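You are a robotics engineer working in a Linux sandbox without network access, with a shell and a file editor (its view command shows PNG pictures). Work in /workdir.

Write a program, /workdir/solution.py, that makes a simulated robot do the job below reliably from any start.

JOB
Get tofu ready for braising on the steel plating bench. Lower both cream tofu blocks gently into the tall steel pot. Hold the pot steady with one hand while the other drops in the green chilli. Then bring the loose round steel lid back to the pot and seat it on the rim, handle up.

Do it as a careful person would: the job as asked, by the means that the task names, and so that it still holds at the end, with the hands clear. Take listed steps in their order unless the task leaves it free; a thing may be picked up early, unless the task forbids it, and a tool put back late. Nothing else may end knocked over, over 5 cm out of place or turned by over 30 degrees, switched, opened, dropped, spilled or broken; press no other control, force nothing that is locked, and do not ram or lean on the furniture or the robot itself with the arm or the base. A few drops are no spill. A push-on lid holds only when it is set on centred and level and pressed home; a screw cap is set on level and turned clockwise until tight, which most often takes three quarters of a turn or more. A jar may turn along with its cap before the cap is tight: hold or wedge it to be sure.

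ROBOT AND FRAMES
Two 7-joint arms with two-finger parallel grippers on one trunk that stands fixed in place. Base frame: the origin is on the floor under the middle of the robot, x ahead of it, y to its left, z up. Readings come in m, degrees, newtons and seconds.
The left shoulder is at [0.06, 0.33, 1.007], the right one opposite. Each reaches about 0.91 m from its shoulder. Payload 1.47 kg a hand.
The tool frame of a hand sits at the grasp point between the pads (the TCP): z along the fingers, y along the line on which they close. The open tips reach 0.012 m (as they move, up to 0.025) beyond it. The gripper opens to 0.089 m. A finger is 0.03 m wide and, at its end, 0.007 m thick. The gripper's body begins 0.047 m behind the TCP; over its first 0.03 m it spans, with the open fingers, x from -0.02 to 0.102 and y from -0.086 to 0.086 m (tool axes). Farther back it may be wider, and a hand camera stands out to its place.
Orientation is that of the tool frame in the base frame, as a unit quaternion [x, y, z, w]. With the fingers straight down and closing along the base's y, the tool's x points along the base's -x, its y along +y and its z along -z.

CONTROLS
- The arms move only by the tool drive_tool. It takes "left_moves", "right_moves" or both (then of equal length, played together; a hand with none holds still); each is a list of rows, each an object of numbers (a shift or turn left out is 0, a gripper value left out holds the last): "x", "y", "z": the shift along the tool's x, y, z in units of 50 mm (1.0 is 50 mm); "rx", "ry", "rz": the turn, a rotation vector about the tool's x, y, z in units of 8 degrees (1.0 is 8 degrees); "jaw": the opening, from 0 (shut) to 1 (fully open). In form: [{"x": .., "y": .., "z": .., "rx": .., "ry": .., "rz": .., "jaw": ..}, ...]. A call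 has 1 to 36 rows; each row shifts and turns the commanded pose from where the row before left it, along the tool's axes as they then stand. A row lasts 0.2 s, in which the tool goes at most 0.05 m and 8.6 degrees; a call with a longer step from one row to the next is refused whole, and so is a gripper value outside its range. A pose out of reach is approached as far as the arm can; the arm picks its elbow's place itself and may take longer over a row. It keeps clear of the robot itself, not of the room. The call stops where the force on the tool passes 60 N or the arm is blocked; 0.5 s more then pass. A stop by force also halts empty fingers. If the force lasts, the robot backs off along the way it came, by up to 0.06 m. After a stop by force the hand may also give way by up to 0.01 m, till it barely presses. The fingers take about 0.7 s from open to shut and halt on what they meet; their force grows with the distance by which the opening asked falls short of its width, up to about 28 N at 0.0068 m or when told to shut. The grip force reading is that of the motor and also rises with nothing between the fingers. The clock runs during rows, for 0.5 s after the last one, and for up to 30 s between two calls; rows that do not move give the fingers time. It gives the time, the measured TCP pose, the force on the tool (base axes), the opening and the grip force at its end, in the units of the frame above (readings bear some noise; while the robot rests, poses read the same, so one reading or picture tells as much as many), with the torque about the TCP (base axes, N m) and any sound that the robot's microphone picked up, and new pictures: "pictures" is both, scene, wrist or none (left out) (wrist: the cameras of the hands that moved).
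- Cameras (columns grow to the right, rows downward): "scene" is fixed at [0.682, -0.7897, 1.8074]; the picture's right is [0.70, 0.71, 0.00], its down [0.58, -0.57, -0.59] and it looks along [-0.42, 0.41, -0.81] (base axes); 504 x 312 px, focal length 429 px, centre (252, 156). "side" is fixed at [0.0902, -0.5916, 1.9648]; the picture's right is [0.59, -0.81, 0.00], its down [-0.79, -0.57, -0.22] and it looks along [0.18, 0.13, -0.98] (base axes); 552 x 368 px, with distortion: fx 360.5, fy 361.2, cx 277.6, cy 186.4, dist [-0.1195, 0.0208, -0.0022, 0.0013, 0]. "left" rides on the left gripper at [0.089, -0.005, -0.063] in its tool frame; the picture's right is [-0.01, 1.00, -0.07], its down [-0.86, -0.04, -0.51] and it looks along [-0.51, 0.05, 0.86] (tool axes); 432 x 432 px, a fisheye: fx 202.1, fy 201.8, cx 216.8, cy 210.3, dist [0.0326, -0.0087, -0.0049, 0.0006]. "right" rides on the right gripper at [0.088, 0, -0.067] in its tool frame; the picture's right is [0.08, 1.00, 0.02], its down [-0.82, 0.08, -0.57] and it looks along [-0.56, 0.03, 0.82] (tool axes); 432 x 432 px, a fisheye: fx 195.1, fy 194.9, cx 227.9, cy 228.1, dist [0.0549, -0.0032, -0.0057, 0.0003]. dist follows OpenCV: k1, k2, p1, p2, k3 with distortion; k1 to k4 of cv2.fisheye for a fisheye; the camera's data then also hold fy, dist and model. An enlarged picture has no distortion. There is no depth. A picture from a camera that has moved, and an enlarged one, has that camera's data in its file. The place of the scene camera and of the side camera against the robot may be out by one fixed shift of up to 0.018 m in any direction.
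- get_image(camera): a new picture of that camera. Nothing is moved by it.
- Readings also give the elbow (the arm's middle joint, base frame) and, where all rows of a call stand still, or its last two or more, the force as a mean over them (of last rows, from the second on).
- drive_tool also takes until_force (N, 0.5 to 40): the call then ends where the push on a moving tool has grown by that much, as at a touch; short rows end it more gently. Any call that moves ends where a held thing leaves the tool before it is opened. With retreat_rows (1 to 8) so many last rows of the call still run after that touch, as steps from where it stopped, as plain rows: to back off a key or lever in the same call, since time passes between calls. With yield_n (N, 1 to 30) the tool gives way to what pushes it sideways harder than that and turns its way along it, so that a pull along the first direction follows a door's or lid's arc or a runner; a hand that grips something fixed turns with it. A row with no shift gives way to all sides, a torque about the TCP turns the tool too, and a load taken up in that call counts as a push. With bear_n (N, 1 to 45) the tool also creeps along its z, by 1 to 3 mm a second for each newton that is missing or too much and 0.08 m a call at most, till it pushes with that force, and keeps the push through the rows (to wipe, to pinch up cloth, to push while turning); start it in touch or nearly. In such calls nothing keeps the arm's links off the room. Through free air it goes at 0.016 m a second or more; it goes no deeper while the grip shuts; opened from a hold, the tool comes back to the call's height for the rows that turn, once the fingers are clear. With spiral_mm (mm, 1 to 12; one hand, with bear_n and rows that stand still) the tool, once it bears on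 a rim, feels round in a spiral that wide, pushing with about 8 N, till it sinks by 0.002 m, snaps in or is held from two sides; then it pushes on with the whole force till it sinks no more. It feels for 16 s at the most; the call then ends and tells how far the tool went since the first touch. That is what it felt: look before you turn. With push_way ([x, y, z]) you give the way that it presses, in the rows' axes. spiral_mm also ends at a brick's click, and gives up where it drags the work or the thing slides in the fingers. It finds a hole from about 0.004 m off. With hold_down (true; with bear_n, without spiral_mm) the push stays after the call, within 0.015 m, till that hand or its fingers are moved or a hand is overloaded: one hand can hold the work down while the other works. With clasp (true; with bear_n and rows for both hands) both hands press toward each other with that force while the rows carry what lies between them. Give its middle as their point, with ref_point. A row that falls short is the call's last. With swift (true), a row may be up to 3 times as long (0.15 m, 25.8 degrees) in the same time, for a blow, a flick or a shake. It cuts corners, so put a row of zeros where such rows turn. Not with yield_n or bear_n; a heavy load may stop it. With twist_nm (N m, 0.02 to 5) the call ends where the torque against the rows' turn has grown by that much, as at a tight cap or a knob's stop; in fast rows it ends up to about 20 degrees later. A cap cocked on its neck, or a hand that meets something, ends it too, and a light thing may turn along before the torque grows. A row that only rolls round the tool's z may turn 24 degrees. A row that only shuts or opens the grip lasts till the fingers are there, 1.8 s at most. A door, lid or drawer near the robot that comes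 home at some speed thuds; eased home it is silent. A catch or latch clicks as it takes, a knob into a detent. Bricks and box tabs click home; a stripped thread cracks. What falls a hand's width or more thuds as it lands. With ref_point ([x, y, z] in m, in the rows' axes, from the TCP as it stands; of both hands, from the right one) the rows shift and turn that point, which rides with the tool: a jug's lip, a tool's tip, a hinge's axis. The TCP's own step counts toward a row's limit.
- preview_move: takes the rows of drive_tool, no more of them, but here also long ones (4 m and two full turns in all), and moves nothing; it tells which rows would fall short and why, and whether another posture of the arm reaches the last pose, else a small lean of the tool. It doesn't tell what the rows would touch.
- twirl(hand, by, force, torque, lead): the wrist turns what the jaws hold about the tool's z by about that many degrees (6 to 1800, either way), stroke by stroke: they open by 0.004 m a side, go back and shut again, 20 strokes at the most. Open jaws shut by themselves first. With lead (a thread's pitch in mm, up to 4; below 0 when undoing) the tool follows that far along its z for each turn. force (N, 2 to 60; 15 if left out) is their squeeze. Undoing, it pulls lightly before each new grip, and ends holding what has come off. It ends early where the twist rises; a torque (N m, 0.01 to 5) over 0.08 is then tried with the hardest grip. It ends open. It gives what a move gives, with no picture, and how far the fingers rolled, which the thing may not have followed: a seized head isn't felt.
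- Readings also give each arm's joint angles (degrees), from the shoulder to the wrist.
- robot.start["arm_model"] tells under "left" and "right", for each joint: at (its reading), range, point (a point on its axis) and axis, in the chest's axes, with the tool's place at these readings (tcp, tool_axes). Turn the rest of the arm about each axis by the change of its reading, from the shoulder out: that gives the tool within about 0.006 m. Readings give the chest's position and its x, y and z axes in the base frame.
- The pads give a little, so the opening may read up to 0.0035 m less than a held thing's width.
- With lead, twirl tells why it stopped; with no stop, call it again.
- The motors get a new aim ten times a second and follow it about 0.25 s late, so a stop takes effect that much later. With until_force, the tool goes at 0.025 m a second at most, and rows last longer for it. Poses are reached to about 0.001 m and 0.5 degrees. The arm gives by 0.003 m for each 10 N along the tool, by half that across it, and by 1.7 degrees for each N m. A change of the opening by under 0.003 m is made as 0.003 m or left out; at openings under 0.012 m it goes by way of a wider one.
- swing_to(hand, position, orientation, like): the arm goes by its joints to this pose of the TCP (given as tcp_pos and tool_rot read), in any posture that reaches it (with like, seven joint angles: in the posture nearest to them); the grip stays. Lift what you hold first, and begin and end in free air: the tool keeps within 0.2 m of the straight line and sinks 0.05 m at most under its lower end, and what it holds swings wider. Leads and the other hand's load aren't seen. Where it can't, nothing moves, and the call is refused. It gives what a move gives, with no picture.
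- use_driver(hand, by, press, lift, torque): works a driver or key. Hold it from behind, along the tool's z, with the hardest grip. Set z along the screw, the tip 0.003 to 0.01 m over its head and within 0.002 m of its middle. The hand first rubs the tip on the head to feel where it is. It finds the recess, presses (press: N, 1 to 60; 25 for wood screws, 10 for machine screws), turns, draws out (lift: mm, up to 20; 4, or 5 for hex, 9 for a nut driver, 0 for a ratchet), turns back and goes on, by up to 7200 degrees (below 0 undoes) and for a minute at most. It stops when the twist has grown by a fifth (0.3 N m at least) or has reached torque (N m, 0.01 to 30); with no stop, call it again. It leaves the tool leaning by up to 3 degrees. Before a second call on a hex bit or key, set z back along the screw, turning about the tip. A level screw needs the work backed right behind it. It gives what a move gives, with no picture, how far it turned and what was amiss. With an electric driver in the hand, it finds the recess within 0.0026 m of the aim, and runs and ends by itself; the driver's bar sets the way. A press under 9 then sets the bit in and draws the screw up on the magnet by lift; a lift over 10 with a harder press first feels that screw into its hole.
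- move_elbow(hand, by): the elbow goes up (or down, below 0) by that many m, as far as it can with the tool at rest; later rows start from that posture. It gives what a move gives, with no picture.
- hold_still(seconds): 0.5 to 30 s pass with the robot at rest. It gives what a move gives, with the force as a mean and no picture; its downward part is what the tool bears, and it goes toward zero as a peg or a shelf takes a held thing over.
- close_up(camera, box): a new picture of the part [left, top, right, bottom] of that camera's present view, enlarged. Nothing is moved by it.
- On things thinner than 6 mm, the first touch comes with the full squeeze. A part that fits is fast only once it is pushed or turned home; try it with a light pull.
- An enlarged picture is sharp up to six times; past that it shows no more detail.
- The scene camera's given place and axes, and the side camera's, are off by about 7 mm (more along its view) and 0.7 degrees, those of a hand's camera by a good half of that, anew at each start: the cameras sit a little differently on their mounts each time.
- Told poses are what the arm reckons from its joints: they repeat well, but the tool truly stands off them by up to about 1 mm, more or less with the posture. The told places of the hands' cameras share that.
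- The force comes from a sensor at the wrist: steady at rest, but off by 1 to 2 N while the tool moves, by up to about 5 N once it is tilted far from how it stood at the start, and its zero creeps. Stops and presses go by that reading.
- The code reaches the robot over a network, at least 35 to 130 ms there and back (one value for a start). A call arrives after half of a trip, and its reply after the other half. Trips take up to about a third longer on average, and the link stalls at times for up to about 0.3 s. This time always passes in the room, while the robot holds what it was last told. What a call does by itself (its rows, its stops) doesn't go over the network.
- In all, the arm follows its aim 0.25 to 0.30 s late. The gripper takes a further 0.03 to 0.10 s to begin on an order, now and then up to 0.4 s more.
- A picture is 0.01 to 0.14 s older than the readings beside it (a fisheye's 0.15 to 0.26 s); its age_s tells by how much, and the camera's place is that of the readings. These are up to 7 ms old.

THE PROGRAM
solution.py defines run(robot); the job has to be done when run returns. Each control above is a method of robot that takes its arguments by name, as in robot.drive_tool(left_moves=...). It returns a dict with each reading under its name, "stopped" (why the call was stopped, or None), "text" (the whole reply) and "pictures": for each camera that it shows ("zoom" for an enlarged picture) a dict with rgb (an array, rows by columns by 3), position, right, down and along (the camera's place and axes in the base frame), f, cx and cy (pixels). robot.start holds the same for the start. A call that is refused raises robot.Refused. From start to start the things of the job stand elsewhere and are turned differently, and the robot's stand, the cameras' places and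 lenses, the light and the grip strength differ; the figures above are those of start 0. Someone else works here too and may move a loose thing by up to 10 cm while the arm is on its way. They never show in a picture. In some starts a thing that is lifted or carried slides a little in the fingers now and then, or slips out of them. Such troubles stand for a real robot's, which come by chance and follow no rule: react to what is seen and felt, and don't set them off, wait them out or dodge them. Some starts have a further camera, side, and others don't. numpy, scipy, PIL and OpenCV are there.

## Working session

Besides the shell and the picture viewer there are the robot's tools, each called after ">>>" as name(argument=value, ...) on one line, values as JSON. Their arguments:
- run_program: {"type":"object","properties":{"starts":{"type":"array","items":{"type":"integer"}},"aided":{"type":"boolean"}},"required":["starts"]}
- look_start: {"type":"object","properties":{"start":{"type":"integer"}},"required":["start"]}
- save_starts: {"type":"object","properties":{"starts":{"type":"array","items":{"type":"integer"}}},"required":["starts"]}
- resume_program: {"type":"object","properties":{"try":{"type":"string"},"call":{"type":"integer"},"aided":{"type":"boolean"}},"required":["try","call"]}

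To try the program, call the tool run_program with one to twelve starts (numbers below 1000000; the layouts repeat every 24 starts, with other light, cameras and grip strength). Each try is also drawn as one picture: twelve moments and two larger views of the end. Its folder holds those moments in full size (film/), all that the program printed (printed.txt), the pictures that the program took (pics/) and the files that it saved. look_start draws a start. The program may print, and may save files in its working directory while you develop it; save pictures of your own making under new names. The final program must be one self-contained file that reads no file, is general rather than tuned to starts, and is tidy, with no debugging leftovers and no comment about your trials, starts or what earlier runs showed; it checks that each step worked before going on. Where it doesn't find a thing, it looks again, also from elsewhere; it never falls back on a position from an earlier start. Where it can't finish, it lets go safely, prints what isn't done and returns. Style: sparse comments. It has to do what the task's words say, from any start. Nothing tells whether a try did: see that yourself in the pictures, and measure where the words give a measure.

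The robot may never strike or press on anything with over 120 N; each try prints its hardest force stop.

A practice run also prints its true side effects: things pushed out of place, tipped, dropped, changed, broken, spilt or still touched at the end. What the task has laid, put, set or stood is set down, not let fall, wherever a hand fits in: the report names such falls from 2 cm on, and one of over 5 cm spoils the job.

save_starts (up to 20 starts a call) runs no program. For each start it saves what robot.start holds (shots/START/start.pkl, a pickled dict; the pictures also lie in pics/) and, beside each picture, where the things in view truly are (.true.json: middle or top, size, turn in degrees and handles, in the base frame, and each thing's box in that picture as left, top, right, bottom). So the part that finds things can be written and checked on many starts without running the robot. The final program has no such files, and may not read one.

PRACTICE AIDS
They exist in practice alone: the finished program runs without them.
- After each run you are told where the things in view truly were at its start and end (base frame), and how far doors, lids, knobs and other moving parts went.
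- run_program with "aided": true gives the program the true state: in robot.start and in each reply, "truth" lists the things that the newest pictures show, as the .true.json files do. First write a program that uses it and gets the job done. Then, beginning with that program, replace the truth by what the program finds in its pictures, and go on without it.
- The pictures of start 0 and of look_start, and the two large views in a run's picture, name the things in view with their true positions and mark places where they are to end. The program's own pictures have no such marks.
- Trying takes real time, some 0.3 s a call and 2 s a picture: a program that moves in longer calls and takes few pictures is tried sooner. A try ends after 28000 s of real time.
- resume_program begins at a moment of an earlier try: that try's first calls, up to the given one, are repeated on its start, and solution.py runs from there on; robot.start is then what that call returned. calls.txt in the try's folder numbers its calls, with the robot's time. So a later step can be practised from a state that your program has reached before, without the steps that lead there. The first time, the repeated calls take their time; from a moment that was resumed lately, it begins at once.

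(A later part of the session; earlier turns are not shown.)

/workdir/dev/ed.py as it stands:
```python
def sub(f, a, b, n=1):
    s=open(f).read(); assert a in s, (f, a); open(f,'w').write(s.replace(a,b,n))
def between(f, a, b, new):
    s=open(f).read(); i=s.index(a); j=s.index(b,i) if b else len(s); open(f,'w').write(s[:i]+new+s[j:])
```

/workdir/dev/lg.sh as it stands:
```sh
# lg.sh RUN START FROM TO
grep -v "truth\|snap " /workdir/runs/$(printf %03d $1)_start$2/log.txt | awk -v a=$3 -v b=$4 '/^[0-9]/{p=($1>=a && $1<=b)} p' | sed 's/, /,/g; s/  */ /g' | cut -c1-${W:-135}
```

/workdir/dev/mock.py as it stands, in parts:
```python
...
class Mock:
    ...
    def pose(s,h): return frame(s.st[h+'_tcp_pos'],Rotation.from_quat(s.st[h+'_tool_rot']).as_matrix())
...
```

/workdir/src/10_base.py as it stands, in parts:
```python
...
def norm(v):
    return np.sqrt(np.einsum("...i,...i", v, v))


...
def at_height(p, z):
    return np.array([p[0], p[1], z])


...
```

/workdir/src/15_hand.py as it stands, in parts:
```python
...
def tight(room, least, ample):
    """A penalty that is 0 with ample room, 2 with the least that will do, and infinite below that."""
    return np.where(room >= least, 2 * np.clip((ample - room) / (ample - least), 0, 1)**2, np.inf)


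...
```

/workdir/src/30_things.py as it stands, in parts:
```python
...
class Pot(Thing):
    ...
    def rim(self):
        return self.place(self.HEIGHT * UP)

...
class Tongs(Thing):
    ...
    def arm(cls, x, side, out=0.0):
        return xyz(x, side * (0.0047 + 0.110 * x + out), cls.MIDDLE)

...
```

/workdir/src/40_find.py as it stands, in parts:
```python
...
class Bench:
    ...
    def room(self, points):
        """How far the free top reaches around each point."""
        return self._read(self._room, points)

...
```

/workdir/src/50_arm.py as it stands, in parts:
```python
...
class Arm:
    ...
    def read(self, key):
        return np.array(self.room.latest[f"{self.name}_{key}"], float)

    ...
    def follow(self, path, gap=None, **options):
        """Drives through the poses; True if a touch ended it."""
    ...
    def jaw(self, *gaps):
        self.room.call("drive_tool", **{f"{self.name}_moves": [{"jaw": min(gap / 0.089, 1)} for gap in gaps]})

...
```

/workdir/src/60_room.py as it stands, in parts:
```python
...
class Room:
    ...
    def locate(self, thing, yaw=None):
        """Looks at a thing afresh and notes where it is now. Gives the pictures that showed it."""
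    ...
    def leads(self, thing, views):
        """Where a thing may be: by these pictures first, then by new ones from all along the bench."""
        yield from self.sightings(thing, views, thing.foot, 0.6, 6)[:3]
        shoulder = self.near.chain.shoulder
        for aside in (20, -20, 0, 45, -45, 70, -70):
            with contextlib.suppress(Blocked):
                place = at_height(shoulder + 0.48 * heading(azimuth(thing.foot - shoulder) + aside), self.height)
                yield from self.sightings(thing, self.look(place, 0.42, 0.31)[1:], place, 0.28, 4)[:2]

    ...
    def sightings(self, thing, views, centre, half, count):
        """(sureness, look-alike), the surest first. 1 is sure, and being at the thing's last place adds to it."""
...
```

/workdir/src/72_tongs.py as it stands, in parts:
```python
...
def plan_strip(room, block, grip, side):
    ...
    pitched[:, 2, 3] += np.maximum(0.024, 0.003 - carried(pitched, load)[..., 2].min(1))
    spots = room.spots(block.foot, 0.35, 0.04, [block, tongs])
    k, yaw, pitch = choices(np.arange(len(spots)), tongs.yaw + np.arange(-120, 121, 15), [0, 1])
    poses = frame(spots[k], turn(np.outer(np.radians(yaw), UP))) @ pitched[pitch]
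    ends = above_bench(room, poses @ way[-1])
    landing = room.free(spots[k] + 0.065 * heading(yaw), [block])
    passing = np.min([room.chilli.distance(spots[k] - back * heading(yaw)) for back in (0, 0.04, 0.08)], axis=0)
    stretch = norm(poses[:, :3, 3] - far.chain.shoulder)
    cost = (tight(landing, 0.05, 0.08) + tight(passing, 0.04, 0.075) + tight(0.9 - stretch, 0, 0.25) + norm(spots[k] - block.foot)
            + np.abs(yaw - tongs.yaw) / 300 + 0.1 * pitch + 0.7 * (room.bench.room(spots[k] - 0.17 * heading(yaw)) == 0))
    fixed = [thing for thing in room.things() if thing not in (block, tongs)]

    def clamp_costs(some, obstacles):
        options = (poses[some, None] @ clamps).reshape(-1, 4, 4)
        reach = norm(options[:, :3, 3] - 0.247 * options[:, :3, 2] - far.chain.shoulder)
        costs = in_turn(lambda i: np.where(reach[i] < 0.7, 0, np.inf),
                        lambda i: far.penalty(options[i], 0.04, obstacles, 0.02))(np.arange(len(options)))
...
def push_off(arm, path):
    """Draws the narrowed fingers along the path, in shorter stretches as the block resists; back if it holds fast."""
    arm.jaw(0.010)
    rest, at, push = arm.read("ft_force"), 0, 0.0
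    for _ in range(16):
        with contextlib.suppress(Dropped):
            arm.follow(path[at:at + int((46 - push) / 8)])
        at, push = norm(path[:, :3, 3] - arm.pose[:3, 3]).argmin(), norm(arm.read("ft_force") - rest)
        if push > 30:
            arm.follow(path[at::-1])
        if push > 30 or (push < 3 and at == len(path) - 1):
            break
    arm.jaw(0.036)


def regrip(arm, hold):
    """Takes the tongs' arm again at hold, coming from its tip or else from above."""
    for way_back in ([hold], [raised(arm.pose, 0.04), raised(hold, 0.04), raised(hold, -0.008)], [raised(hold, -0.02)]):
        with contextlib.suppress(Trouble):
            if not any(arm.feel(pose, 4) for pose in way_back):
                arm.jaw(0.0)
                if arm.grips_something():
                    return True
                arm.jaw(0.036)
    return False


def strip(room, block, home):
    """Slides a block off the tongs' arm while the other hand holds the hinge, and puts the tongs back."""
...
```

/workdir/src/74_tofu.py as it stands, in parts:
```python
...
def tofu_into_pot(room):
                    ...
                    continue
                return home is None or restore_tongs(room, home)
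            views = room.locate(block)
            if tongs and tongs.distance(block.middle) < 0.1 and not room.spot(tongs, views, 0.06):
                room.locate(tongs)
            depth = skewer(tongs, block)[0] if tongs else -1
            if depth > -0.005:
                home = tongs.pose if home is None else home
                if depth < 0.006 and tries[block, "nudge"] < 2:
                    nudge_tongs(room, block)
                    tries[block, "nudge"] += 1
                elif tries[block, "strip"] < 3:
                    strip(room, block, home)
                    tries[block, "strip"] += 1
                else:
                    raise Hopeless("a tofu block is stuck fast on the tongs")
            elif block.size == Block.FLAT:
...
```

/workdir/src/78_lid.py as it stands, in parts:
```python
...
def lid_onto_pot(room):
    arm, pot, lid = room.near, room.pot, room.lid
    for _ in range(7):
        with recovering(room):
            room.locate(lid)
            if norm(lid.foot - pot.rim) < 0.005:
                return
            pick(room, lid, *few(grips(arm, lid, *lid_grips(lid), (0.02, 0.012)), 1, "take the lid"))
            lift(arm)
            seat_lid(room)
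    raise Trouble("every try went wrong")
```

>>> run_program(starts=[121,124,128,132,133,134,137,139,142], aided=true)

```text
start 121: the program ran to its end; ended at 81 s after 37 calls; force stops 0; side effects: none; picture: runs/074_start121/film.png
truly, at the start (base frame, m): tofu block middle [0.534, -0.345, 0.827]; soup pot middle [0.403, -0.518, 0.902], turned 144.0 degrees; tofu block middle [0.629, -0.252, 0.827]; chilli middle [0.536, -0.165, 0.822], turned -124.0 degrees; pot lid middle [0.159, -0.637, 0.832], turned 115.0 degrees
truly, at the end (base frame, m): tofu block middle [0.534, -0.345, 0.827]; soup pot middle [0.403, -0.518, 0.902], turned 144.0 degrees; tofu block middle [0.423, -0.348, 0.828]; chilli middle [0.536, -0.165, 0.822], turned -124.0 degrees; pot lid middle [0.159, -0.637, 0.832], turned 115.0 degrees; induction plate heat dial middle [0.652, -0.466, 0.849], turned to 210.0 degrees (shut 210.0, open 0.0); rice bowl middle [0.364, -0.346, 0.624], turned 55.0 degrees; tongs middle [0.702, -0.296, 0.827], turned -172.0 degrees; rice bowl middle [0.364, -0.346, 0.61], turned -63.0 degrees; side plate middle [0.527, -0.257, 0.658], turned -160.0 degrees; side plate middle [0.527, -0.258, 0.647], turned 117.0 degrees; rice bowl middle [0.365, -0.346, 0.596], turned -86.0 degrees; side plate middle [0.527, -0.258, 0.636], turned 105.0 degrees; takeaway tray middle [0.322, -0.74, 0.836], turned -136.0 degrees; rice bowl middle [0.364, -0.346, 0.582], turned -33.0 degrees; takeaway tray middle [0.322, -0.74, 0.83], turned -136.0 degrees
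truly, parts that move: induction plate heat dial turns from 210 (shut) to 0 (open) degrees: 210 at the start, 210 to 210 on the way, 210 at the end
t26 4 10 9 1 4 1 0 landed 0.051 -0.006 sides [70. 50. 71. 56.] top 0.033

start 124: the program ran to its end; ended at 86 s after 39 calls; force stops 0; side effects: none; picture: runs/074_start124/film.png
truly, at the start (base frame, m): tofu block middle [0.57, -0.334, 0.831]; soup pot middle [0.435, -0.393, 0.906], turned -39.0 degrees; tofu block middle [0.657, -0.238, 0.832]; chilli middle [0.671, -0.092, 0.826], turned -168.0 degrees; pot lid middle [0.208, -0.606, 0.836], turned -66.0 degrees
truly, at the end (base frame, m): tofu block middle [0.57, -0.334, 0.831]; soup pot middle [0.435, -0.393, 0.906], turned -39.0 degrees; tofu block middle [0.56, -0.222, 0.831]; chilli middle [0.671, -0.092, 0.826], turned -168.0 degrees; pot lid middle [0.208, -0.606, 0.836], turned -66.0 degrees; tongs middle [0.763, -0.227, 0.831], turned -155.0 degrees; induction plate heat dial middle [0.695, -0.447, 0.853], turned to 210.0 degrees (shut 210.0, open 0.0); side plate middle [0.764, 0.037, 0.851], turned 141.0 degrees; side plate middle [0.764, 0.036, 0.84], turned -77.0 degrees; side plate middle [0.765, 0.036, 0.83], turned 136.0 degrees; side plate middle [0.609, -0.247, 0.607], turned 54.0 degrees
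truly, parts that move: induction plate heat dial turns from 210 (shut) to 0 (open) degrees: 210 at the start, 210 to 210 on the way, 210 at the end
t26 0 5 4 4 0 0 landed 0.036 -0.000 sides [48. 68. 48. 68.] top 0.030

start 128: the program ran to its end; ended at 89 s after 36 calls; force stops 0; side effects: none; picture: runs/074_start128/film.png
truly, at the start (base frame, m): tofu block middle [0.547, -0.304, 0.835]; soup pot middle [0.452, -0.454, 0.91], turned 123.0 degrees; tofu block middle [0.632, -0.207, 0.836]; chilli middle [0.573, -0.16, 0.83], turned 24.0 degrees; pot lid middle [0.146, -0.641, 0.84], turned -106.0 degrees
truly, at the end (base frame, m): tofu block middle [0.547, -0.304, 0.835]; soup pot middle [0.452, -0.454, 0.91], turned 123.0 degrees; tofu block middle [0.274, -0.494, 0.835]; chilli middle [0.573, -0.16, 0.83], turned 24.0 degrees; pot lid middle [0.146, -0.641, 0.84], turned -106.0 degrees; takeaway tray middle [0.357, -0.707, 0.844], turned -117.0 degrees; takeaway tray middle [0.357, -0.707, 0.838], turned -117.0 degrees; steamed bun middle [0.247, -0.872, 0.84]; dinner plate middle [0.218, -0.666, 0.633], turned 115.0 degrees
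truly, parts that move: induction plate heat dial turns from 210 (shut) to 0 (open) degrees: 210 at the start, 210 to 210 on the way, 210 at the end
t32 1 1 3 1 1 landed 0.039 -0.018 sides [48. 68. 48. 68.] top 0.030

start 132: the program ran to its end; ended at 56 s after 28 calls; force stops 0; side effects: tongs was pushed out of place; tongs is still touched; tongs/arm is still touched; picture: runs/074_start132/film.png
truly, at the start (base frame, m): tofu block middle [0.508, -0.411, 0.844]; soup pot middle [0.401, -0.507, 0.919], turned -47.0 degrees; tofu block middle [0.612, -0.323, 0.845]; chilli middle [0.673, -0.225, 0.839], turned -160.0 degrees; pot lid middle [0.1, -0.675, 0.849], turned -179.0 degrees
truly, at the end (base frame, m): tofu block middle [0.508, -0.411, 0.844]; soup pot middle [0.401, -0.507, 0.919], turned -47.0 degrees; tofu block middle [0.503, -0.186, 0.855]; chilli middle [0.673, -0.225, 0.839], turned -160.0 degrees; pot lid middle [0.1, -0.675, 0.849], turned -179.0 degrees; tongs middle [0.534, -0.099, 0.883], turned -63.0 degrees; side plate middle [0.751, -0.065, 0.864], turned 169.0 degrees; side plate middle [0.751, -0.065, 0.853], turned -50.0 degrees; side plate middle [0.752, -0.065, 0.842], turned 164.0 degrees; sizzle board middle [0.721, -0.177, 0.627], turned -100.0 degrees; rice bowl middle [0.893, 0.053, 0.867], turned -26.0 degrees; rice bowl middle [0.893, 0.053, 0.853], turned 174.0 degrees; sizzle board middle [0.72, -0.178, 0.603], turned -100.0 degrees; induction plate heat dial middle [0.618, -0.539, 0.866], turned to 210.0 degrees (shut 210.0, open 0.0); sizzle board middle [0.721, -0.177, 0.579], turned -100.0 degrees
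truly, parts that move: induction plate heat dial turns from 210 (shut) to 0 (open) degrees: 210 at the start, 210 to 210 on the way, 210 at the end
t36 1 7 12 19 26 29 25 32 the right hand lost what it held landed -0.068 -0.021 sides [72. 48. 71. 46.] top 0.055

start 133: the program ran to its end; ended at 85 s after 38 calls; force stops 0; side effects: none; picture: runs/074_start133/film.png
truly, at the start (base frame, m): tofu block middle [0.549, -0.29, 0.831]; soup pot middle [0.422, -0.47, 0.906], turned -57.0 degrees; tofu block middle [0.632, -0.193, 0.832]; chilli middle [0.596, -0.1, 0.826], turned 159.0 degrees; pot lid middle [0.188, -0.627, 0.836], turned -142.0 degrees
truly, at the end (base frame, m): tofu block middle [0.549, -0.29, 0.831]; soup pot middle [0.422, -0.47, 0.906], turned -57.0 degrees; tofu block middle [0.481, -0.241, 0.832]; chilli middle [0.596, -0.1, 0.826], turned 159.0 degrees; pot lid middle [0.188, -0.627, 0.836], turned -142.0 degrees; induction plate heat dial middle [0.677, -0.4, 0.853], turned to 210.0 degrees (shut 210.0, open 0.0); tongs middle [0.736, -0.208, 0.831], turned -170.0 degrees; rice bowl middle [0.385, -0.29, 0.628], turned 98.0 degrees; rice bowl middle [0.385, -0.29, 0.614], turned -21.0 degrees; rice bowl middle [0.385, -0.29, 0.6], turned -44.0 degrees; rice bowl middle [0.385, -0.29, 0.586], turned 9.0 degrees
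truly, parts that move: induction plate heat dial turns from 210 (shut) to 0 (open) degrees: 210 at the start, 210 to 210 on the way, 210 at the end
t42 1 12 22 23 14 16 10 landed 0.050 0.014 sides [46. 69. 50. 64.] top 0.034

start 134: the program ran to its end; ended at 104 s after 51 calls; force stops 0; side effects: none; picture: runs/074_start134/film.png
truly, at the start (base frame, m): tofu block middle [0.565, -0.299, 0.827]; soup pot middle [0.384, -0.392, 0.902], turned -111.0 degrees; tofu block middle [0.648, -0.2, 0.829]; chilli middle [0.588, -0.092, 0.822], turned -142.0 degrees; pot lid middle [0.12, -0.682, 0.832], turned 57.0 degrees
truly, at the end (base frame, m): tofu block middle [0.565, -0.299, 0.827]; soup pot middle [0.384, -0.392, 0.902], turned -111.0 degrees; tofu block middle [0.562, -0.414, 0.828]; chilli middle [0.588, -0.092, 0.822], turned -142.0 degrees; pot lid middle [0.12, -0.682, 0.832], turned 57.0 degrees; induction plate heat dial middle [0.692, -0.41, 0.849], turned to 210.0 degrees (shut 210.0, open 0.0); bench cloth middle [0.639, -0.642, 0.814], its own corners [[0.736, -0.595, 0.813], [0.735, -0.596, 0.815], [0.601, -0.741, 0.815], [0.604, -0.743, 0.813]], 53% lying open; takeaway tray middle [0.399, -0.694, 0.836], turned -136.0 degrees; takeaway tray middle [0.399, -0.694, 0.83], turned -136.0 degrees; tongs middle [0.764, -0.195, 0.827], turned -147.0 degrees; sizzle plate middle [0.892, -0.479, 0.896], turned 139.0 degrees; induction plate middle [0.877, -0.466, 0.845], turned -131.0 degrees; rice bowl middle [0.405, -0.341, 0.624], turned 88.0 degrees; rice bowl middle [0.405, -0.341, 0.61], turned -30.0 degrees; rice bowl middle [0.406, -0.34, 0.596], turned -53.0 degrees; side plate middle [0.774, -0.721, 0.826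], turned 139.0 degrees
truly, parts that move: induction plate heat dial turns from 210 (shut) to 0 (open) degrees: 210 at the start, 210 to 210 on the way, 210 at the end
t42 2 9 7 13 15 8 7 6 6 6 7 6 6 6 6 6 landed -0.032 0.013 sides [48. 68. 57. 66.] top 0.031

start 137: the program ran to its end; ended at 84 s after 40 calls; force stops 0; side effects: none; picture: runs/074_start137/film.png
truly, at the start (base frame, m): tofu block middle [0.521, -0.342, 0.841]; soup pot middle [0.424, -0.532, 0.916], turned 113.0 degrees; tofu block middle [0.615, -0.251, 0.841]; chilli middle [0.301, -0.364, 0.836], turned 3.0 degrees; pot lid middle [0.115, -0.644, 0.846], turned 74.0 degrees
truly, at the end (base frame, m): tofu block middle [0.521, -0.342, 0.841]; soup pot middle [0.424, -0.532, 0.916], turned 113.0 degrees; tofu block middle [0.539, -0.216, 0.841]; chilli middle [0.301, -0.364, 0.836], turned 3.0 degrees; pot lid middle [0.115, -0.644, 0.846], turned 74.0 degrees; tongs middle [0.715, -0.267, 0.841], turned -148.0 degrees; induction plate heat dial middle [0.638, -0.464, 0.862], turned to 210.0 degrees (shut 210.0, open 0.0); side plate middle [0.749, 0.008, 0.861], turned 120.0 degrees; side plate middle [0.749, 0.007, 0.85], turned -98.0 degrees; side plate middle [0.75, 0.007, 0.839], turned 115.0 degrees
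truly, parts that move: induction plate heat dial turns from 210 (shut) to 0 (open) degrees: 210 at the start, 210 to 210 on the way, 210 at the end
t26 2 2 8 11 1 1 1 landed 0.042 -0.011 sides [73. 49. 70. 52.] top 0.032

start 139: the program ran to its end; ended at 77 s after 36 calls; force stops 0; side effects: none; picture: runs/074_start139/film.png
truly, at the start (base frame, m): tofu block middle [0.5, -0.433, 0.83]; soup pot middle [0.415, -0.613, 0.905], turned 104.0 degrees; tofu block middle [0.597, -0.347, 0.831]; chilli middle [0.292, -0.469, 0.825], turned 42.0 degrees; pot lid middle [0.081, -0.67, 0.835], turned -156.0 degrees
truly, at the end (base frame, m): tofu block middle [0.5, -0.433, 0.83]; soup pot middle [0.415, -0.613, 0.905], turned 104.0 degrees; tofu block middle [0.555, -0.325, 0.83]; chilli middle [0.292, -0.469, 0.825], turned 42.0 degrees; pot lid middle [0.081, -0.67, 0.835], turned -156.0 degrees; tongs middle [0.701, -0.372, 0.832], turned 178.0 degrees; induction plate heat dial middle [0.61, -0.56, 0.852], turned to 210.0 degrees (shut 210.0, open 0.0); side plate middle [0.506, -0.349, 0.661], turned -135.0 degrees; side plate middle [0.506, -0.351, 0.65], turned 141.0 degrees; side plate middle [0.506, -0.35, 0.639], turned 130.0 degrees; side plate middle [0.507, -0.35, 0.628], turned -114.0 degrees; side plate middle [0.506, -0.35, 0.617], turned -87.0 degrees; side plate middle [0.762, -0.066, 0.85], turned 149.0 degrees; side plate middle [0.762, -0.066, 0.839], turned -69.0 degrees; side plate middle [0.505, -0.35, 0.606], turned 52.0 degrees; side plate middle [0.763, -0.066, 0.829], turned 144.0 degrees
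truly, parts that move: induction plate heat dial turns from 210 (shut) to 0 (open) degrees: 210 at the start, 210 to 210 on the way, 210 at the end
t42 1 3 9 5 0 1 landed 0.037 0.055 sides [68. 49. 71. 46.] top 0.032

start 142: the program ran to its end; ended at 84 s after 40 calls; force stops 0; side effects: none; picture: runs/074_start142/film.png
truly, at the start (base frame, m): tofu block middle [0.57, -0.284, 0.839]; soup pot middle [0.43, -0.391, 0.915], turned 58.0 degrees; tofu block middle [0.656, -0.186, 0.84]; chilli middle [0.694, -0.07, 0.835], turned 177.0 degrees; pot lid middle [0.234, -0.567, 0.845], turned 61.0 degrees
truly, at the end (base frame, m): tofu block middle [0.57, -0.284, 0.839]; soup pot middle [0.43, -0.391, 0.915], turned 58.0 degrees; tofu block middle [0.604, -0.172, 0.84]; chilli middle [0.694, -0.07, 0.835], turned 177.0 degrees; pot lid middle [0.234, -0.567, 0.845], turned 61.0 degrees; tongs middle [0.742, -0.214, 0.84], turned -156.0 degrees; induction plate heat dial middle [0.697, -0.395, 0.861], turned to 210.0 degrees (shut 210.0, open 0.0); side plate middle [0.547, -0.187, 0.67], turned -131.0 degrees; side plate middle [0.751, 0.086, 0.86], turned 114.0 degrees; side plate middle [0.751, 0.085, 0.849], turned -104.0 degrees; side plate middle [0.752, 0.085, 0.838], turned 109.0 degrees; side plate middle [0.548, -0.188, 0.648], turned 134.0 degrees; side plate middle [0.548, -0.188, 0.626], turned -83.0 degrees; side plate middle [0.547, -0.188, 0.615], turned 56.0 degrees
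truly, parts that move: induction plate heat dial turns from 210 (shut) to 0 (open) degrees: 210 at the start, 210 to 210 on the way, 210 at the end
t42 3 3 8 3 5 landed 0.056 -0.012 sides [78. 47. 68. 53.] top 0.032
```

```bash
cd /workdir && python3 -c "
import cv2,numpy as np
ims=[cv2.imread(f'runs/074_start{s}/strip.png') for s in (121,124,128,132,133,134,137,139,142)]
ims.append(ims[0]*0)
cv2.imwrite('v/a.png',np.vstack([np.hstack(ims[:5]),np.hstack(ims[5:])]))"; W=150 bash dev/lg.sh 74 134 13 51; W=150 bash dev/lg.sh 74 132 20 30;  W=150 bash dev/lg.sh 74 142 13 30
```

```text
13 41s jaw l[0.5694,-0.2149,0.9209] F[-0.6,-0.2,0.1] g18.0/27.7 q[41,35,7,94,-161,25,-125] 
14 42s push_off/jaw r[0.5548,-0.335,0.8895] F[1.1,0.7,0.7] g10.0/0.1 q[-35,19,20,112,36,66,-121] 
15 44s push_off r[0.5533,-0.3533,0.8653] F[1.2,0.7,0.8] g10.0/0.1 q[-36,22,19,112,36,65,-124] 
16 46s push_off r[0.5517,-0.3691,0.8572] F[1.4,8.4,3.1] g10.4/1.8 q[-37,24,18,110,35,66,-126] 
17 47s push_off r[0.5519,-0.3897,0.8521] F[2.5,5.8,3.5] g10.4/0.7 q[-38,26,17,108,33,67,-126] 
18 49s push_off r[0.5494,-0.4064,0.8468] F[2.6,10.1,6.9] g10.4/1.7 q[-39,27,16,107,33,67,-128] 
19 50s push_off r[0.5485,-0.4203,0.8463] F[2.8,12.6,7.3] g10.8/2.9 q[-40,28,16,105,32,69,-128] 
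20 52s push_off r[0.5459,-0.4442,0.8438] F[2.5,6.8,2.5] g10.8/2.4 q[-41,29,15,104,31,70,-129] 
21 52s push_off r[0.5463,-0.4466,0.8445] F[2.3,6.3,2.1] g10.8/2.9 q[-41,29,15,103,31,71,-129] 
22 53s push_off r[0.5461,-0.4464,0.8457] F[2.3,5.7,1.5] g10.8/2.2 q[-41,29,15,103,30,71,-129] 
23 54s push_off r[0.5466,-0.445,0.8459] F[2.3,5.2,1.5] g10.8/2.0 q[-41,29,15,103,31,71,-129] 
24 55s push_off r[0.5466,-0.445,0.8459] F[2.4,5.3,1.6] g10.8/2.7 q[-41,29,15,103,31,71,-129] 
25 56s push_off r[0.547,-0.4459,0.845] F[2.3,6.0,2.0] g10.8/2.7 q[-41,30,15,102,30,72,-129] 
26 56s push_off r[0.5465,-0.4457,0.8461] F[2.2,5.6,1.5] g10.8/2.2 q[-41,29,15,103,31,71,-129] 
27 57s push_off r[0.5463,-0.4452,0.8451] F[2.4,5.4,1.8] g10.8/2.1 q[-41,29,15,103,31,71,-129] 
28 58s push_off r[0.5468,-0.4453,0.8456] F[2.1,5.6,1.7] g10.8/2.1 q[-41,29,15,103,31,71,-129] 
29 59s push_off r[0.5465,-0.4456,0.8457] F[2.3,5.7,1.9] g10.8/2.9 q[-41,29,15,103,30,71,-129] 
30 60s push_off r[0.5465,-0.4452,0.8457] F[2.1,5.4,1.7] g10.8/2.2 q[-41,29,15,103,31,71,-129] 
31 61s push_off/jaw r[0.547,-0.4445,0.8461] F[1.5,3.3,1.7] g36.0/0.4 q[-41,30,15,103,31,71,-129] 
32 68s regrip/feel/move r[0.5546,-0.3382,0.8885] F[0.9,0.6,0.7] g36.0/0.0 q[-35,19,20,112,36,66,-122] 
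33 69s regrip/jaw r[0.5544,-0.3379,0.8884] F[1.6,1.7,0.7] g4.0/25.3 q[-35,19,20,112,36,66,-121] 
34 71s withdraw/jaw l[0.5691,-0.2149,0.9205] F[-0.4,-0.7,0.2] g55.2/0.0 q[41,35,7,94,-160,26,-125] 
35 72s withdraw/move l[0.5243,-0.1779,0.9366] F[-0.5,-0.5,0.0] g55.2/0.0 q[41,24,7,109,-161,30,-123] 
36 81s withdraw/park/travel l[0.4152,0.2646,0.9372] F[0.3,-0.2,-0.1] g55.2/0.1 q[20,-10,-16,131,9,69,-62] 
37 86s withdraw/park/travel l[0.3326,0.3296,1.248] F[0.1,-0.2,-0.1] g55.2/0.1 q[1,-27,0,94,0,113,10] 
38 87s lift/move r[0.5538,-0.339,0.9334] F[0.9,0.5,-1.2] g4.0/25.6 q[-36,15,20,110,36,71,-118] 
39 91s set_down/travel r[0.719,-0.1788,0.8842] F[0.1,0.4,-0.8] g4.0/26.4 q[5,31,7,94,2,34,-17] 
40 94s set_down/feel/move r[0.7175,-0.1791,0.8431] F[-0.3,0.4,0.9] g4.0/25.1 q[6,35,6,95,2,30,-16] TOUCH
41 95s set_down/feel/move r[0.7177,-0.1789,0.8431] F[0.7,0.6,0.3] g4.0/25.9 q[6,35,6,95,2,30,-17] TOUCH
42 96s set_down/feel/move r[0.7174,-0.179,0.843] F[0.2,0.6,0.0] g4.0/25.6 q[6,35,6,95,2,29,-17] TOUCH
43 97s set_down/feel/move r[0.7176,-0.1791,0.843] F[-0.7,0.3,0.5] g4.0/26.0 q[6,35,6,95,2,29,-17] TOUCH
44 98s set_down/feel/move r[0.7173,-0.179,0.843] F[0.0,0.4,0.6] g4.0/25.8 q[6,35,6,95,2,29,-17] TOUCH
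45 99s set_down/let_go/jaw r[0.7173,-0.179,0.8429] F[0.0,0.3,0.2] g22.0/0.2 q[6,35,6,95,2,29,-17] 
46 100s set_down/let_go/move r[0.7173,-0.1797,0.9032] F[-0.1,0.3,0.1] g22.0/0.0 q[6,30,6,93,2,37,-16] 
47 104s travel r[0.5192,-0.4189,1.01] F[0.1,0.6,0.4] g22.0/0.0 q[-9,-19,-3,140,16,31,-31] 
cpu 1.977962875
20 46s push_off r[0.5153,-0.1571,0.8734] F[-9.6,23.6,13.6] g10.9/3.1 q[-9,17,17,115,34,62,-121] 
21 47s push_off r[0.5193,-0.1691,0.8714] F[-8.5,18.9,13.3] g10.9/2.6 q[-10,17,17,115,33,61,-121] 
22 48s push_off r[0.5194,-0.171,0.8702] F[-10.2,24.7,17.7] g11.3/2.8 q[-10,18,17,115,33,62,-122] 
23 51s push_off r[0.5096,-0.1376,0.8773] F[0.3,-0.3,-0.1] g10.1/0.5 q[-8,16,18,117,34,60,-117] the held thing left the tool
24 55s travel r[0.4355,-0.1894,1.0435] F[0.2,0.0,-0.2] g10.1/0.0 q[-26,-36,39,133,23,62,-1] 
cpu 1.657904103
13 36s jaw l[0.4101,0.0425,0.9327] F[-0.1,-0.3,1.4] g18.0/28.2 q[10,20,-3,125,74,94,-36] 
14 38s push_off/jaw r[0.4742,-0.0344,0.9119] F[0.3,-0.3,-0.7] g10.0/0.2 q[-3,28,28,97,24,79,-122] 
15 39s push_off r[0.4852,-0.0457,0.8881] F[-2.4,0.8,2.0] g10.0/0.6 q[-3,31,27,96,23,77,-123] 
16 41s push_off r[0.5027,-0.0622,0.8782] F[-2.5,1.4,1.7] g10.0/0.1 q[-4,34,26,93,21,78,-125] 
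17 42s push_off r[0.5178,-0.0747,0.8701] F[-5.5,4.7,4.4] g11.2/3.4 q[-4,37,25,89,20,80,-126] 
18 44s push_off r[0.5308,-0.0886,0.8633] F[-1.5,2.1,1.7] g10.4/1.8 q[-4,39,24,87,18,81,-126] 
19 45s push_off r[0.548,-0.104,0.8587] F[-3.2,3.4,1.9] g10.4/1.0 q[-5,42,23,82,17,83,-127] 
20 47s push_off r[0.5691,-0.1235,0.8579] F[0.2,-0.3,-0.7] g10.0/0.1 q[-6,46,22,75,16,87,-127] the held thing left the tool
21 48s push_off/jaw r[0.5691,-0.1234,0.8578] F[0.1,-0.2,-0.7] g36.0/0.0 q[-6,46,22,75,16,87,-127] 
22 56s regrip/feel/move r[0.4741,-0.0348,0.912] F[0.2,0.0,-0.9] g36.0/0.0 q[-3,28,29,97,24,78,-122] 
23 57s regrip/jaw r[0.4739,-0.0344,0.9122] F[-0.3,-0.1,-0.6] g4.1/26.3 q[-3,28,29,97,23,78,-121] 
24 59s withdraw/jaw l[0.41,0.0424,0.9322] F[-0.2,-0.2,0.9] g55.3/0.2 q[10,20,-3,125,74,94,-36] 
25 60s withdraw/move l[0.4325,0.0981,0.9385] F[-0.4,-0.6,0.8] g55.3/0.2 q[5,22,-6,121,69,100,-35] 
26 64s withdraw/park/travel l[0.3298,0.3306,1.2467] F[0.4,0.2,-0.3] g55.3/0.1 q[-3,-28,1,95,0,112,8] 
27 66s lift/move r[0.473,-0.0345,0.9576] F[0.0,-0.2,-2.3] g4.1/25.3 q[-4,25,29,94,24,83,-119] 
28 72s set_down/travel r[0.7208,-0.1832,0.898] F[0.1,-0.1,-1.5] g4.1/25.6 q[7,30,5,94,-1,35,-4] 
29 75s set_down/feel/move r[0.7196,-0.1831,0.8589] F[0.2,-0.4,-1.1] g4.1/25.9 q[7,33,5,95,-1,31,-4] TOUCH
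30 76s set_down/feel/move r[0.7195,-0.1831,0.8588] F[0.4,-0.1,-0.1] g4.1/25.1 q[7,33,5,95,-1,31,-4] TOUCH
```

View /workdir/v/a.png

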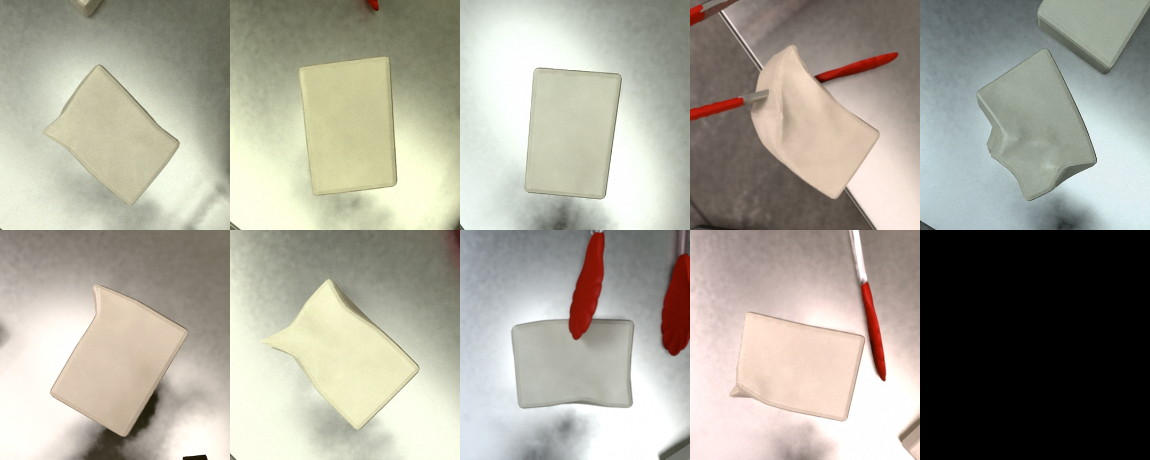

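```bash
cd /workdir/dev && cat > /tmp/e2.py <<'EOF'
from ed import *
f='../src/72_tongs.py'
between(f,'    for _ in range(16):','def regrip','''    for _ in range(13):
        with contextlib.suppress(Dropped):
            arm.follow(path[at:at + int((46 - push) / 8)])
        at, push = norm(path[:, :3, 3] - arm.pose[:3, 3]).argmin(), norm(arm.read("ft_force") - rest)
        if push > 30 or (push < 3 and at == len(path) - 1):
            break
    if push > 30 or at < len(path) - 1:
        with contextlib.suppress(Dropped):
            arm.follow(path[at::-1])
    arm.jaw(0.036)


''')
sub(f,'tight(landing, 0.05, 0.08)','tight(landing, 0.05, 0.095)')
f='../src/74_tofu.py'
sub(f,'''if depth < 0.006 and tries[block, "nudge"] < 2:''','''if tries[block, "nudge"] < 2 * (depth < 0.006) + tries[block, "strip"]:''')
sub('../src/78_lid.py','''            room.locate(lid)
''','''            if norm(lid.foot - pot.foot) < Pot.RADIUS:
                lid.foot = at_height(lid.foot, pot.rim[2])
            room.locate(lid)
''')
sub('../src/60_room.py','self.sightings(thing, views, thing.foot, 0.6, 6)[:3]','self.sightings(thing, views, at_height(thing.foot, self.height), 0.6, 6)[:3]')
EOF
PYTHONPATH=. python3 /tmp/e2.py && cd .. && bash dev/build.sh hooks; cat dev/mock.py dev/m.sh dev/rr.py; cat src/40_find.py
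```

```text
import os; os.environ['OMP_NUM_THREADS']=os.environ['OPENBLAS_NUM_THREADS']='1'
import common
from common import *
import traceback
class Mock:
    class Refused(Exception): pass
    def __init__(s,start):
        s.start=start; s.st=dict(start); s.ch={h:Chain(start,h) for h in('left','right')}; s.rows=0
    def pose(s,h): return frame(s.st[h+'_tcp_pos'],Rotation.from_quat(s.st[h+'_tool_rot']).as_matrix())
    def set(s,h,T,q=None):
        q=np.radians(s.st[h+'_joint angles'] if q is None else q)[None]
        for _ in range(8): q,m=s.ch[h].improve(q,T[None])
        if (m[0]>0.003 or (q<s.ch[h].low).any() or (q>s.ch[h].high).any()) and OUT[-1:]!=['!UNREACH']: say('!UNREACH')
        s.st[h+'_tcp_pos']=T[:3,3]; s.st[h+'_tool_rot']=Rotation.from_matrix(T[:3,:3]).as_quat(); s.st[h+'_joint angles']=np.degrees(q[0])
    def drive_tool(s,left_moves=None,right_moves=None,**k):
        h='left' if left_moves else 'right'; T=s.pose(h)
        for r in left_moves or right_moves:
            g=lambda *a:np.array([r.get(x,0.) for x in a]); s.rows+=1
            assert norm(g('x','y','z'))<=1 and norm(g('rx','ry','rz'))*8<=8.6
            T=T@frame(g('x','y','z')*.05,turn(np.radians(8*g('rx','ry','rz'))))
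            if 'jaw' in r: s.st[h+'_finger_gap']=max(r['jaw']*.089,0.008); s.st[h+'_finger_force']=4
            s.set(h,T)
        return dict(s.st,stopped=None)
    def swing_to(s,hand,position,orientation,like):
        say('sw'); s.set(hand,frame(position,Rotation.from_quat(orientation).as_matrix()),like); return s.st
    def hold_still(s,seconds): return s.st
OUT=[]
def say(x): OUT.append(x)
def world(n):
    w=pickle.load(open(f'/workdir/cache/world{n%24}.pkl','rb')); room=Room(Mock(w['start']))
    room.pot,room.lid,room.chilli,room.tongs=Pot(**w['pot']),Lid(**w['lid']),Chilli(**w['chilli']),Tongs(**w['tongs'])
    room.blocks=[Block(**b) for b in w['blocks'][:2]]; room.bench=Bench.__new__(Bench); vars(room.bench).update(w['bench']); room.height=room.bench.height
    for t in room.things()[1:]: t.foot=at_height(t.foot,room.height)
    room.near,room.far=sorted((room.near,room.far),key=lambda a:norm(a.chain.shoulder-room.pot.foot))
    if n>=24:
        rng=np.random.default_rng(n); t=[room.pot,room.chilli,room.lid,min(room.blocks,key=lambda b:norm(b.foot-room.pot.foot))][(n//24-1)%4]; f=t.foot
        for _ in range(100):
            t.foot=f+rng.uniform(.05,.1)*heading(rng.uniform(0,360))
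            if room.free(t.body()*[1,1,0]+room.height*UP,[t]).min()>0.008 or (t is room.pot and room.free(t.foot[None],[t])[0]>0.09): break
        else: t.foot=f
        say('%s%s'%(t.NAME,(t.foot-f)[:2].round(2)))
    room.far.park(); room.near.swing(next(room.lookouts(room.pot.foot,0.46,0,15))); del OUT[-2:]
    return room
Room.snap=lambda s,*a:[None,None]
Room.spot=lambda s,*a,**k:True
Room.glance=lambda s,*a:None
Room.agrees=lambda s,*a:True
common.print=lambda x:say('!'+x[20:])
common.fit=lambda t,*a,**k:(t,9)
def trace(name,show=lambda a,r:''):
    if not hasattr(common,name): return
    f=getattr(common,name)
    def g(*a,**k):
        t=time.time(); r=f(*a,**k); say(name.replace('plan_','')[:5]+show(a,r)+('[%ds]'%(time.time()-t) if time.time()-t>6 else '')); return r
    setattr(common,name,g)
trace('plan_strip',lambda a,r:'(none)' if r is None else '(%.1f %s y%d t%d)'%(r[0],r[1][:2,3].round(2),azimuth(r[1][:3,0]),np.degrees(np.arcsin(r[1][2,0]))))
trace('plan_place',lambda a,r:('F' if a[3]==Block.FLAT else 'E')+('-' if not r else '%.1f'%r[0]))
trace('nudge_tongs'); trace('lower'); trace('slide_pot',lambda a,r:'%s y%d'%(a[1][:2,3].round(2),azimuth(a[1][:3,0])));trace('hold_pot',lambda a,r:'%.1f'%next(plan_hold(a[0],a[0].pot))[0])
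_p=common.pick
def p(room,thing,grip,*a,**k): say('<%s %.1f>'%(thing.NAME[:3],grip.cost)); return _p(room,thing,grip,*a,**k)
common.pick=p
_r=Arm.route
def r(s,start,j,goal,*a):
    path=_r(s,start,j,goal,*a)
    if path is None: say('x'+s.name[0])
    return path
common.landed_in_pot=lambda room,t,shown: norm(t.foot-room.pot.foot)<.09 and (t is room.chilli or shown(None) or True)
common.find=lambda *a:[]
Arm.route=r
if __name__=='__main__':
    for n in map(int,sys.argv[2:]):
        OUT.clear(); room=world(n); t=time.time()
        try:
            if 't' in sys.argv[1]: common.tofu_into_pot(room)
            room.blocks=[]
            if 'c' in sys.argv[1]: common.chilli_into_pot(room)
            room.chilli=None
            if 'l' in sys.argv[1]: common.lid_onto_pot(room)
        except Trouble as e: say('FAIL %s @%s'%(e,[f.name+':%d'%f.lineno for f in traceback.extract_tb(e.__traceback__) if len(f.name)>1][2:]))
        print(n,' '.join(OUT),'| %ds %drows'%(time.time()-t,room.robot.rows),flush=True)
cd /workdir/dev; k=$1; shift; A=(); B=(); i=0; for n in "$@"; do if (( i++ % 2 )); then B+=($n); else A+=($n); fi; done
python3 mock.py $k ${A[@]} > /tmp/a.txt 2>&1 & python3 mock.py $k ${B[@]} > /tmp/b.txt 2>&1; wait; cat /tmp/a.txt /tmp/b.txt | grep -v "^trouble" | sort -s -n -k1,1
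"""load a run's rec.pkl"""
import os; os.environ['OMP_NUM_THREADS']=os.environ['OPENBLAS_NUM_THREADS']='1'
import common, glob
from common import *
np.set_printoptions(precision=3, suppress=True, linewidth=200)
class Fake:
    class Refused(Exception): pass
    def __init__(s, start): s.start=start
def rec(run, s): return pickle.load(open(f'/workdir/runs/{int(run):03d}_start{s}/rec.pkl','rb'))
def views_of(r, k, mount=None):
    sn=r['snaps'][k]
    return [View(p, sn['tool'], sn['gap'], sn['load']).correct(r['snaps'][-1]['mount'] if mount is None else mount) for p in sn['pics']]
def room_of(r, k=-1, things=None):
    sn=r['snaps'][k]; room=Room(Fake(r['start'])); room.height=sn['height']; room.mount=sn['mount']
    for name, v in things or sn['things']:
        t=getattr(common,name)(**v)
        if name=='Block': room.blocks.append(t)
        else: setattr(room,name.lower(),t)
    if 'bench' in r: room.bench=Bench.__new__(Bench); vars(room.bench).update(r['bench'])
    if room.pot: room.near,room.far=sorted((room.near,room.far),key=lambda a:norm(a.chain.shoulder-room.pot.foot))
    put(room.near, sn['tool']); put(room.far, room.far.rest); room.near.load=sn['load']
    return room
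def put(arm, T=None, q=None, gap=None):
    if T is None: T=arm.chain.forward(np.radians(np.array([q],float)))[0][0]
    if q is None: q=np.degrees(arm.chain.solve(T[None])[0][0])
    L=arm.room.latest=dict(arm.room.latest); h=arm.name
    L[h+'_tcp_pos']=T[:3,3]; L[h+'_tool_rot']=Rotation.from_matrix(T[:3,:3]).as_quat(); L[h+'_joint angles']=q
    if gap is not None: L[h+'_finger_gap']=gap
def desc(T): return '%s y%.0f t%.0f'%(T[:3,3],azimuth(T[:3,0]),np.degrees(np.arcsin(T[2,0])))

# ---------------------------------------------------------------- finding things

def level_grid(centre, half, step):
    g = np.arange(-round(half / step), round(half / step) + 1) * step
    return centre + np.stack(np.meshgrid(g, g, [0.0], indexing="ij"), -1)[:, :, 0]


def seen_from_above(views, grid, pot):
    layers, seen = 0, 0
    for view in views:
        more, weight = view.from_above(grid, pot)
        layers, seen = layers + more * weight[..., None], seen + weight
    return (layers / (seen[..., None] + 0.1)).astype(np.float32), seen


def search(kind, views, centre, half, pot=None, count=4, step=0.003):
    """The likeliest places of a thing that stands at centre's height, within half of it."""
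    parts, patches = kind.parts(), kind.patches()
    marks = np.vstack(parts + [points for _, _, points in patches])
    reach = int(norm(marks[:, :2]).max() / step) + 2
    grid = level_grid(centre, half + reach * step, step)
    fields = {z: cv2.GaussianBlur(seen_from_above(views, grid + z * UP, pot)[0], (0, 0), 0.6)
              for z in np.unique(marks[:, 2].round(3))}

    def response(points, weights, yaw):
        cells = np.round(points[:, :3] @ turn(np.radians(yaw) * UP).T / step).astype(int) + reach
        total = 0
        for z, field in fields.items():
            level = points[:, 2].round(3) == z
            kernel = np.zeros((2 * reach + 1, 2 * reach + 1, weights.shape[1]), np.float32)
            np.add.at(kernel, (cells[level, 0], cells[level, 1]), weights[level])
            total += sum(cv2.filter2D(field[..., k], -1, kernel[..., k]) for k in np.flatnonzero(kernel.any((0, 1))))
        return total

    tints = [np.tile(np.eye(6)[layer] * w / len(points), (len(points), 1)) for layer, w, points in patches]
    best, best_yaw = np.full(grid.shape[:2], -9.0), np.zeros(grid.shape[:2])
    for yaw in np.arange(0, kind.PERIOD, kind.TURN_STEP):
        edges = [response(part, heading(2 * (azimuth(part[:, 3:]) + yaw)) / len(part), yaw) for part in parts]
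        score = (np.mean(edges, axis=0) + np.min(edges, axis=0)) / 2
        if patches:
            score += response(marks[sum(map(len, parts)):], np.vstack(tints), yaw)
        best_yaw[score > best] = yaw
        best = np.maximum(best, score)
    peak = best == ndimage.maximum_filter(best, round(0.05 / step))
    i, j = np.nonzero(peak & (np.abs(grid - centre).max(-1) <= half))
    order = np.argsort(-best[i, j])[:count]
    return [replace(kind, foot=grid[i[k], j[k]], yaw=best_yaw[i[k], j[k]]) for k in order]


def likeness(kind, poses, views, pot=None, power=1.0):
    """How well the pictures bear out each pose (x, y, z, yaw, scale) of a thing."""
    R = turn(np.radians(poses[:, 3:4]) * UP).transpose(0, 2, 1)

    def placed(marks):
        return poses[:, None, :3] + poses[:, 4, None, None] * (marks[:, :3] @ R)

    def mean(results):
        return (sum(w * value.mean(1) for w, (value, _) in zip(trust, results))
                / (sum(w * (0.8 * seen.mean(1) + 0.2 * seen.any()) for w, (_, seen) in zip(trust, results)) + 0.05))

    def patch(view, layer, points):
        pixels = view.project(points)
        seen = view.sees(points, pot, pixels)
        if layer == BUSY:
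            total = view.sample(view.tensor, pixels)[..., ::2].sum(-1) / view.grain
            return seen * total / (total + 8), seen
        return seen * view.sample(view.tints, pixels)[..., layer - CREAM], seen

    trust = [min(view.f[0] / norm(view.position - poses[0, :3]) / 400, 2)**2 for view in views]
    parts = []
    for part in kind.parts():
        points, tangents = placed(part), part[:, 3:] @ R
        parts.append(mean([view.edges(points, tangents, power, pot) for view in views]))
    score = (np.mean(parts, axis=0) + np.min(parts, axis=0)) / 2
    for layer, weight, marks in kind.patches():
        points = placed(marks)
        score = score + weight * mean([patch(view, layer, points) for view in views])
    return score


def fit(thing, views, pot=None, shift=0.003, rise=0.0, grow=0.0):
    """The thing moved to where it suits the pictures best, and how well it does."""
    rng = np.random.default_rng(0)
    pose, spread = np.r_[thing.foot, thing.yaw, thing.scale], np.array([shift, shift, rise, thing.TURN_STEP / 2, grow])
    for power in np.linspace(1.0, 0.7, 8):
        poses = pose + spread * rng.standard_normal((60, 5))
        poses[0] = pose
        best = poses[np.argsort(-likeness(thing, poses, views, pot, power))[:10]]
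        spread = 0.3 * spread + 0.7 * np.sqrt(((best - pose)**2).mean(0))
        pose = best.mean(0)
    return replace(thing, foot=pose[:3], yaw=pose[3], scale=pose[4]), likeness(thing, pose[None], views, pot)[0]


def find(thing, views, centre, half, pot=None, count=3, rise=0.0):
    """Fitted candidates with their scores, the best first, one for each place."""
    step = 0.002 if half < 0.2 else 0.004 if isinstance(thing, Tongs) else 0.003
    found = [fit(guess, views, pot, rise=rise) for kind in thing.kinds()
             for guess in search(kind, views, centre, half, pot, count, step)]
    kept = []
    for candidate, score in sorted(found, key=lambda pair: -pair[1]):
        if all(norm(candidate.foot - other.foot) > 0.028 for other, _ in kept):
            kept.append((candidate, score))
    return kept


def pot_guesses(views):
    """Where the pot may stand, from pictures whose cameras are only roughly known."""
    guesses = []
    for view in views:
        for z in np.arange(0.74, 0.91, 0.04):
            for thing in search(Pot(), [view], np.array([0.35, 0, z]), 0.8, count=1, step=0.005):
                guesses.append(fit(thing, [view], rise=0.015, shift=0.005))
    feet = np.array([pot.foot for pot, _ in guesses])
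    scores = np.array([score for _, score in guesses])
    support = np.exp(-(norm(feet[:, None] - feet) / 0.08)**2) @ scores**4
    chosen = []
    for k in np.argsort(-support * scores):
        if all(norm(feet[k, :2] - pot.foot[:2]) > 0.15 for pot in chosen):
            chosen.append(guesses[k][0])
    return chosen


class Bench:
    """The top's height, its front edge, and where other things stand on it."""
    HALF, STEP, CLUTTER_HEIGHT = 0.72, 0.004, 0.13

    def __init__(self, views, pot, lid, things):
        self.height = pot.foot[2]
        self.grid = level_grid(pot.foot, self.HALF, self.STEP)
        layers, seen = seen_from_above(views, self.grid, pot)
        self.inward, self.edge = self._front_edge(layers, pot)
        behind = self.grid @ self.inward > self.edge
        busy = layers[..., BUSY]
        mirrors_pot = norm(self.grid - pot.foot) < 0.17
        plain = busy < np.percentile(busy[behind & (seen > 0.3)], 15) + np.where(mirrors_pot, 0.34, 0.19)
        plain &= layers[..., LIGHT] * (seen + 0.1) > 0.55 * seen
        known = np.min([thing.distance(self.grid) for thing in things + [pot]], axis=0) < 0.025
        known |= ndimage.binary_dilation(seen < 0.5, iterations=2) & (norm(self.grid - pot.foot) < 0.2)
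        labels, _ = ndimage.label(ndimage.binary_opening(behind & (plain | known), iterations=3))
        middle = len(labels) // 2
        free = (labels == labels[middle, middle]) | (behind & (lid.distance(self.grid) < 0.02))
        holes, n = ndimage.label(~free)
        free |= (np.bincount(holes.ravel(), minlength=n + 1) * self.STEP**2 < 0.0012)[holes]
        clutter = ndimage.binary_opening(~free & behind, iterations=4)
        self._room = self.STEP * ndimage.distance_transform_edt(free)
        self._clutter = self.STEP * (ndimage.distance_transform_edt(~clutter) - ndimage.distance_transform_edt(clutter))

    def _front_edge(self, layers, pot):
        best = (-np.inf,)
        facing = azimuth(pot.foot)
        for yaw in np.arange(facing - 80, facing + 80, 0.5):
            way = np.radians(2 * (yaw + 90))
            agree = layers[..., 0] * np.cos(way) + layers[..., 1] * np.sin(way)
            votes, bins = np.histogram((pot.foot - self.grid) @ heading(yaw), 60, (0.03, 0.39), weights=agree)
            best = max(best, (votes.max(), yaw, bins[votes.argmax()] + 0.003))
        return heading(best[1]), pot.foot @ heading(best[1]) - best[2]

    def _read(self, table, points):
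        cells = np.clip(np.round((points - self.grid[0, 0]) / self.STEP).astype(int), 0, len(table) - 1)
        return table[cells[..., 0], cells[..., 1]]

    def room(self, points):
        """How far the free top reaches around each point."""
        return self._read(self._room, points)

    def distance(self, points):
        aside, above = self._read(self._clutter, points), points[..., 2] - self.height - self.CLUTTER_HEIGHT
        return np.hypot(np.maximum(aside, 0), np.maximum(above, 0)) + np.minimum(np.maximum(aside, above), 0)
```

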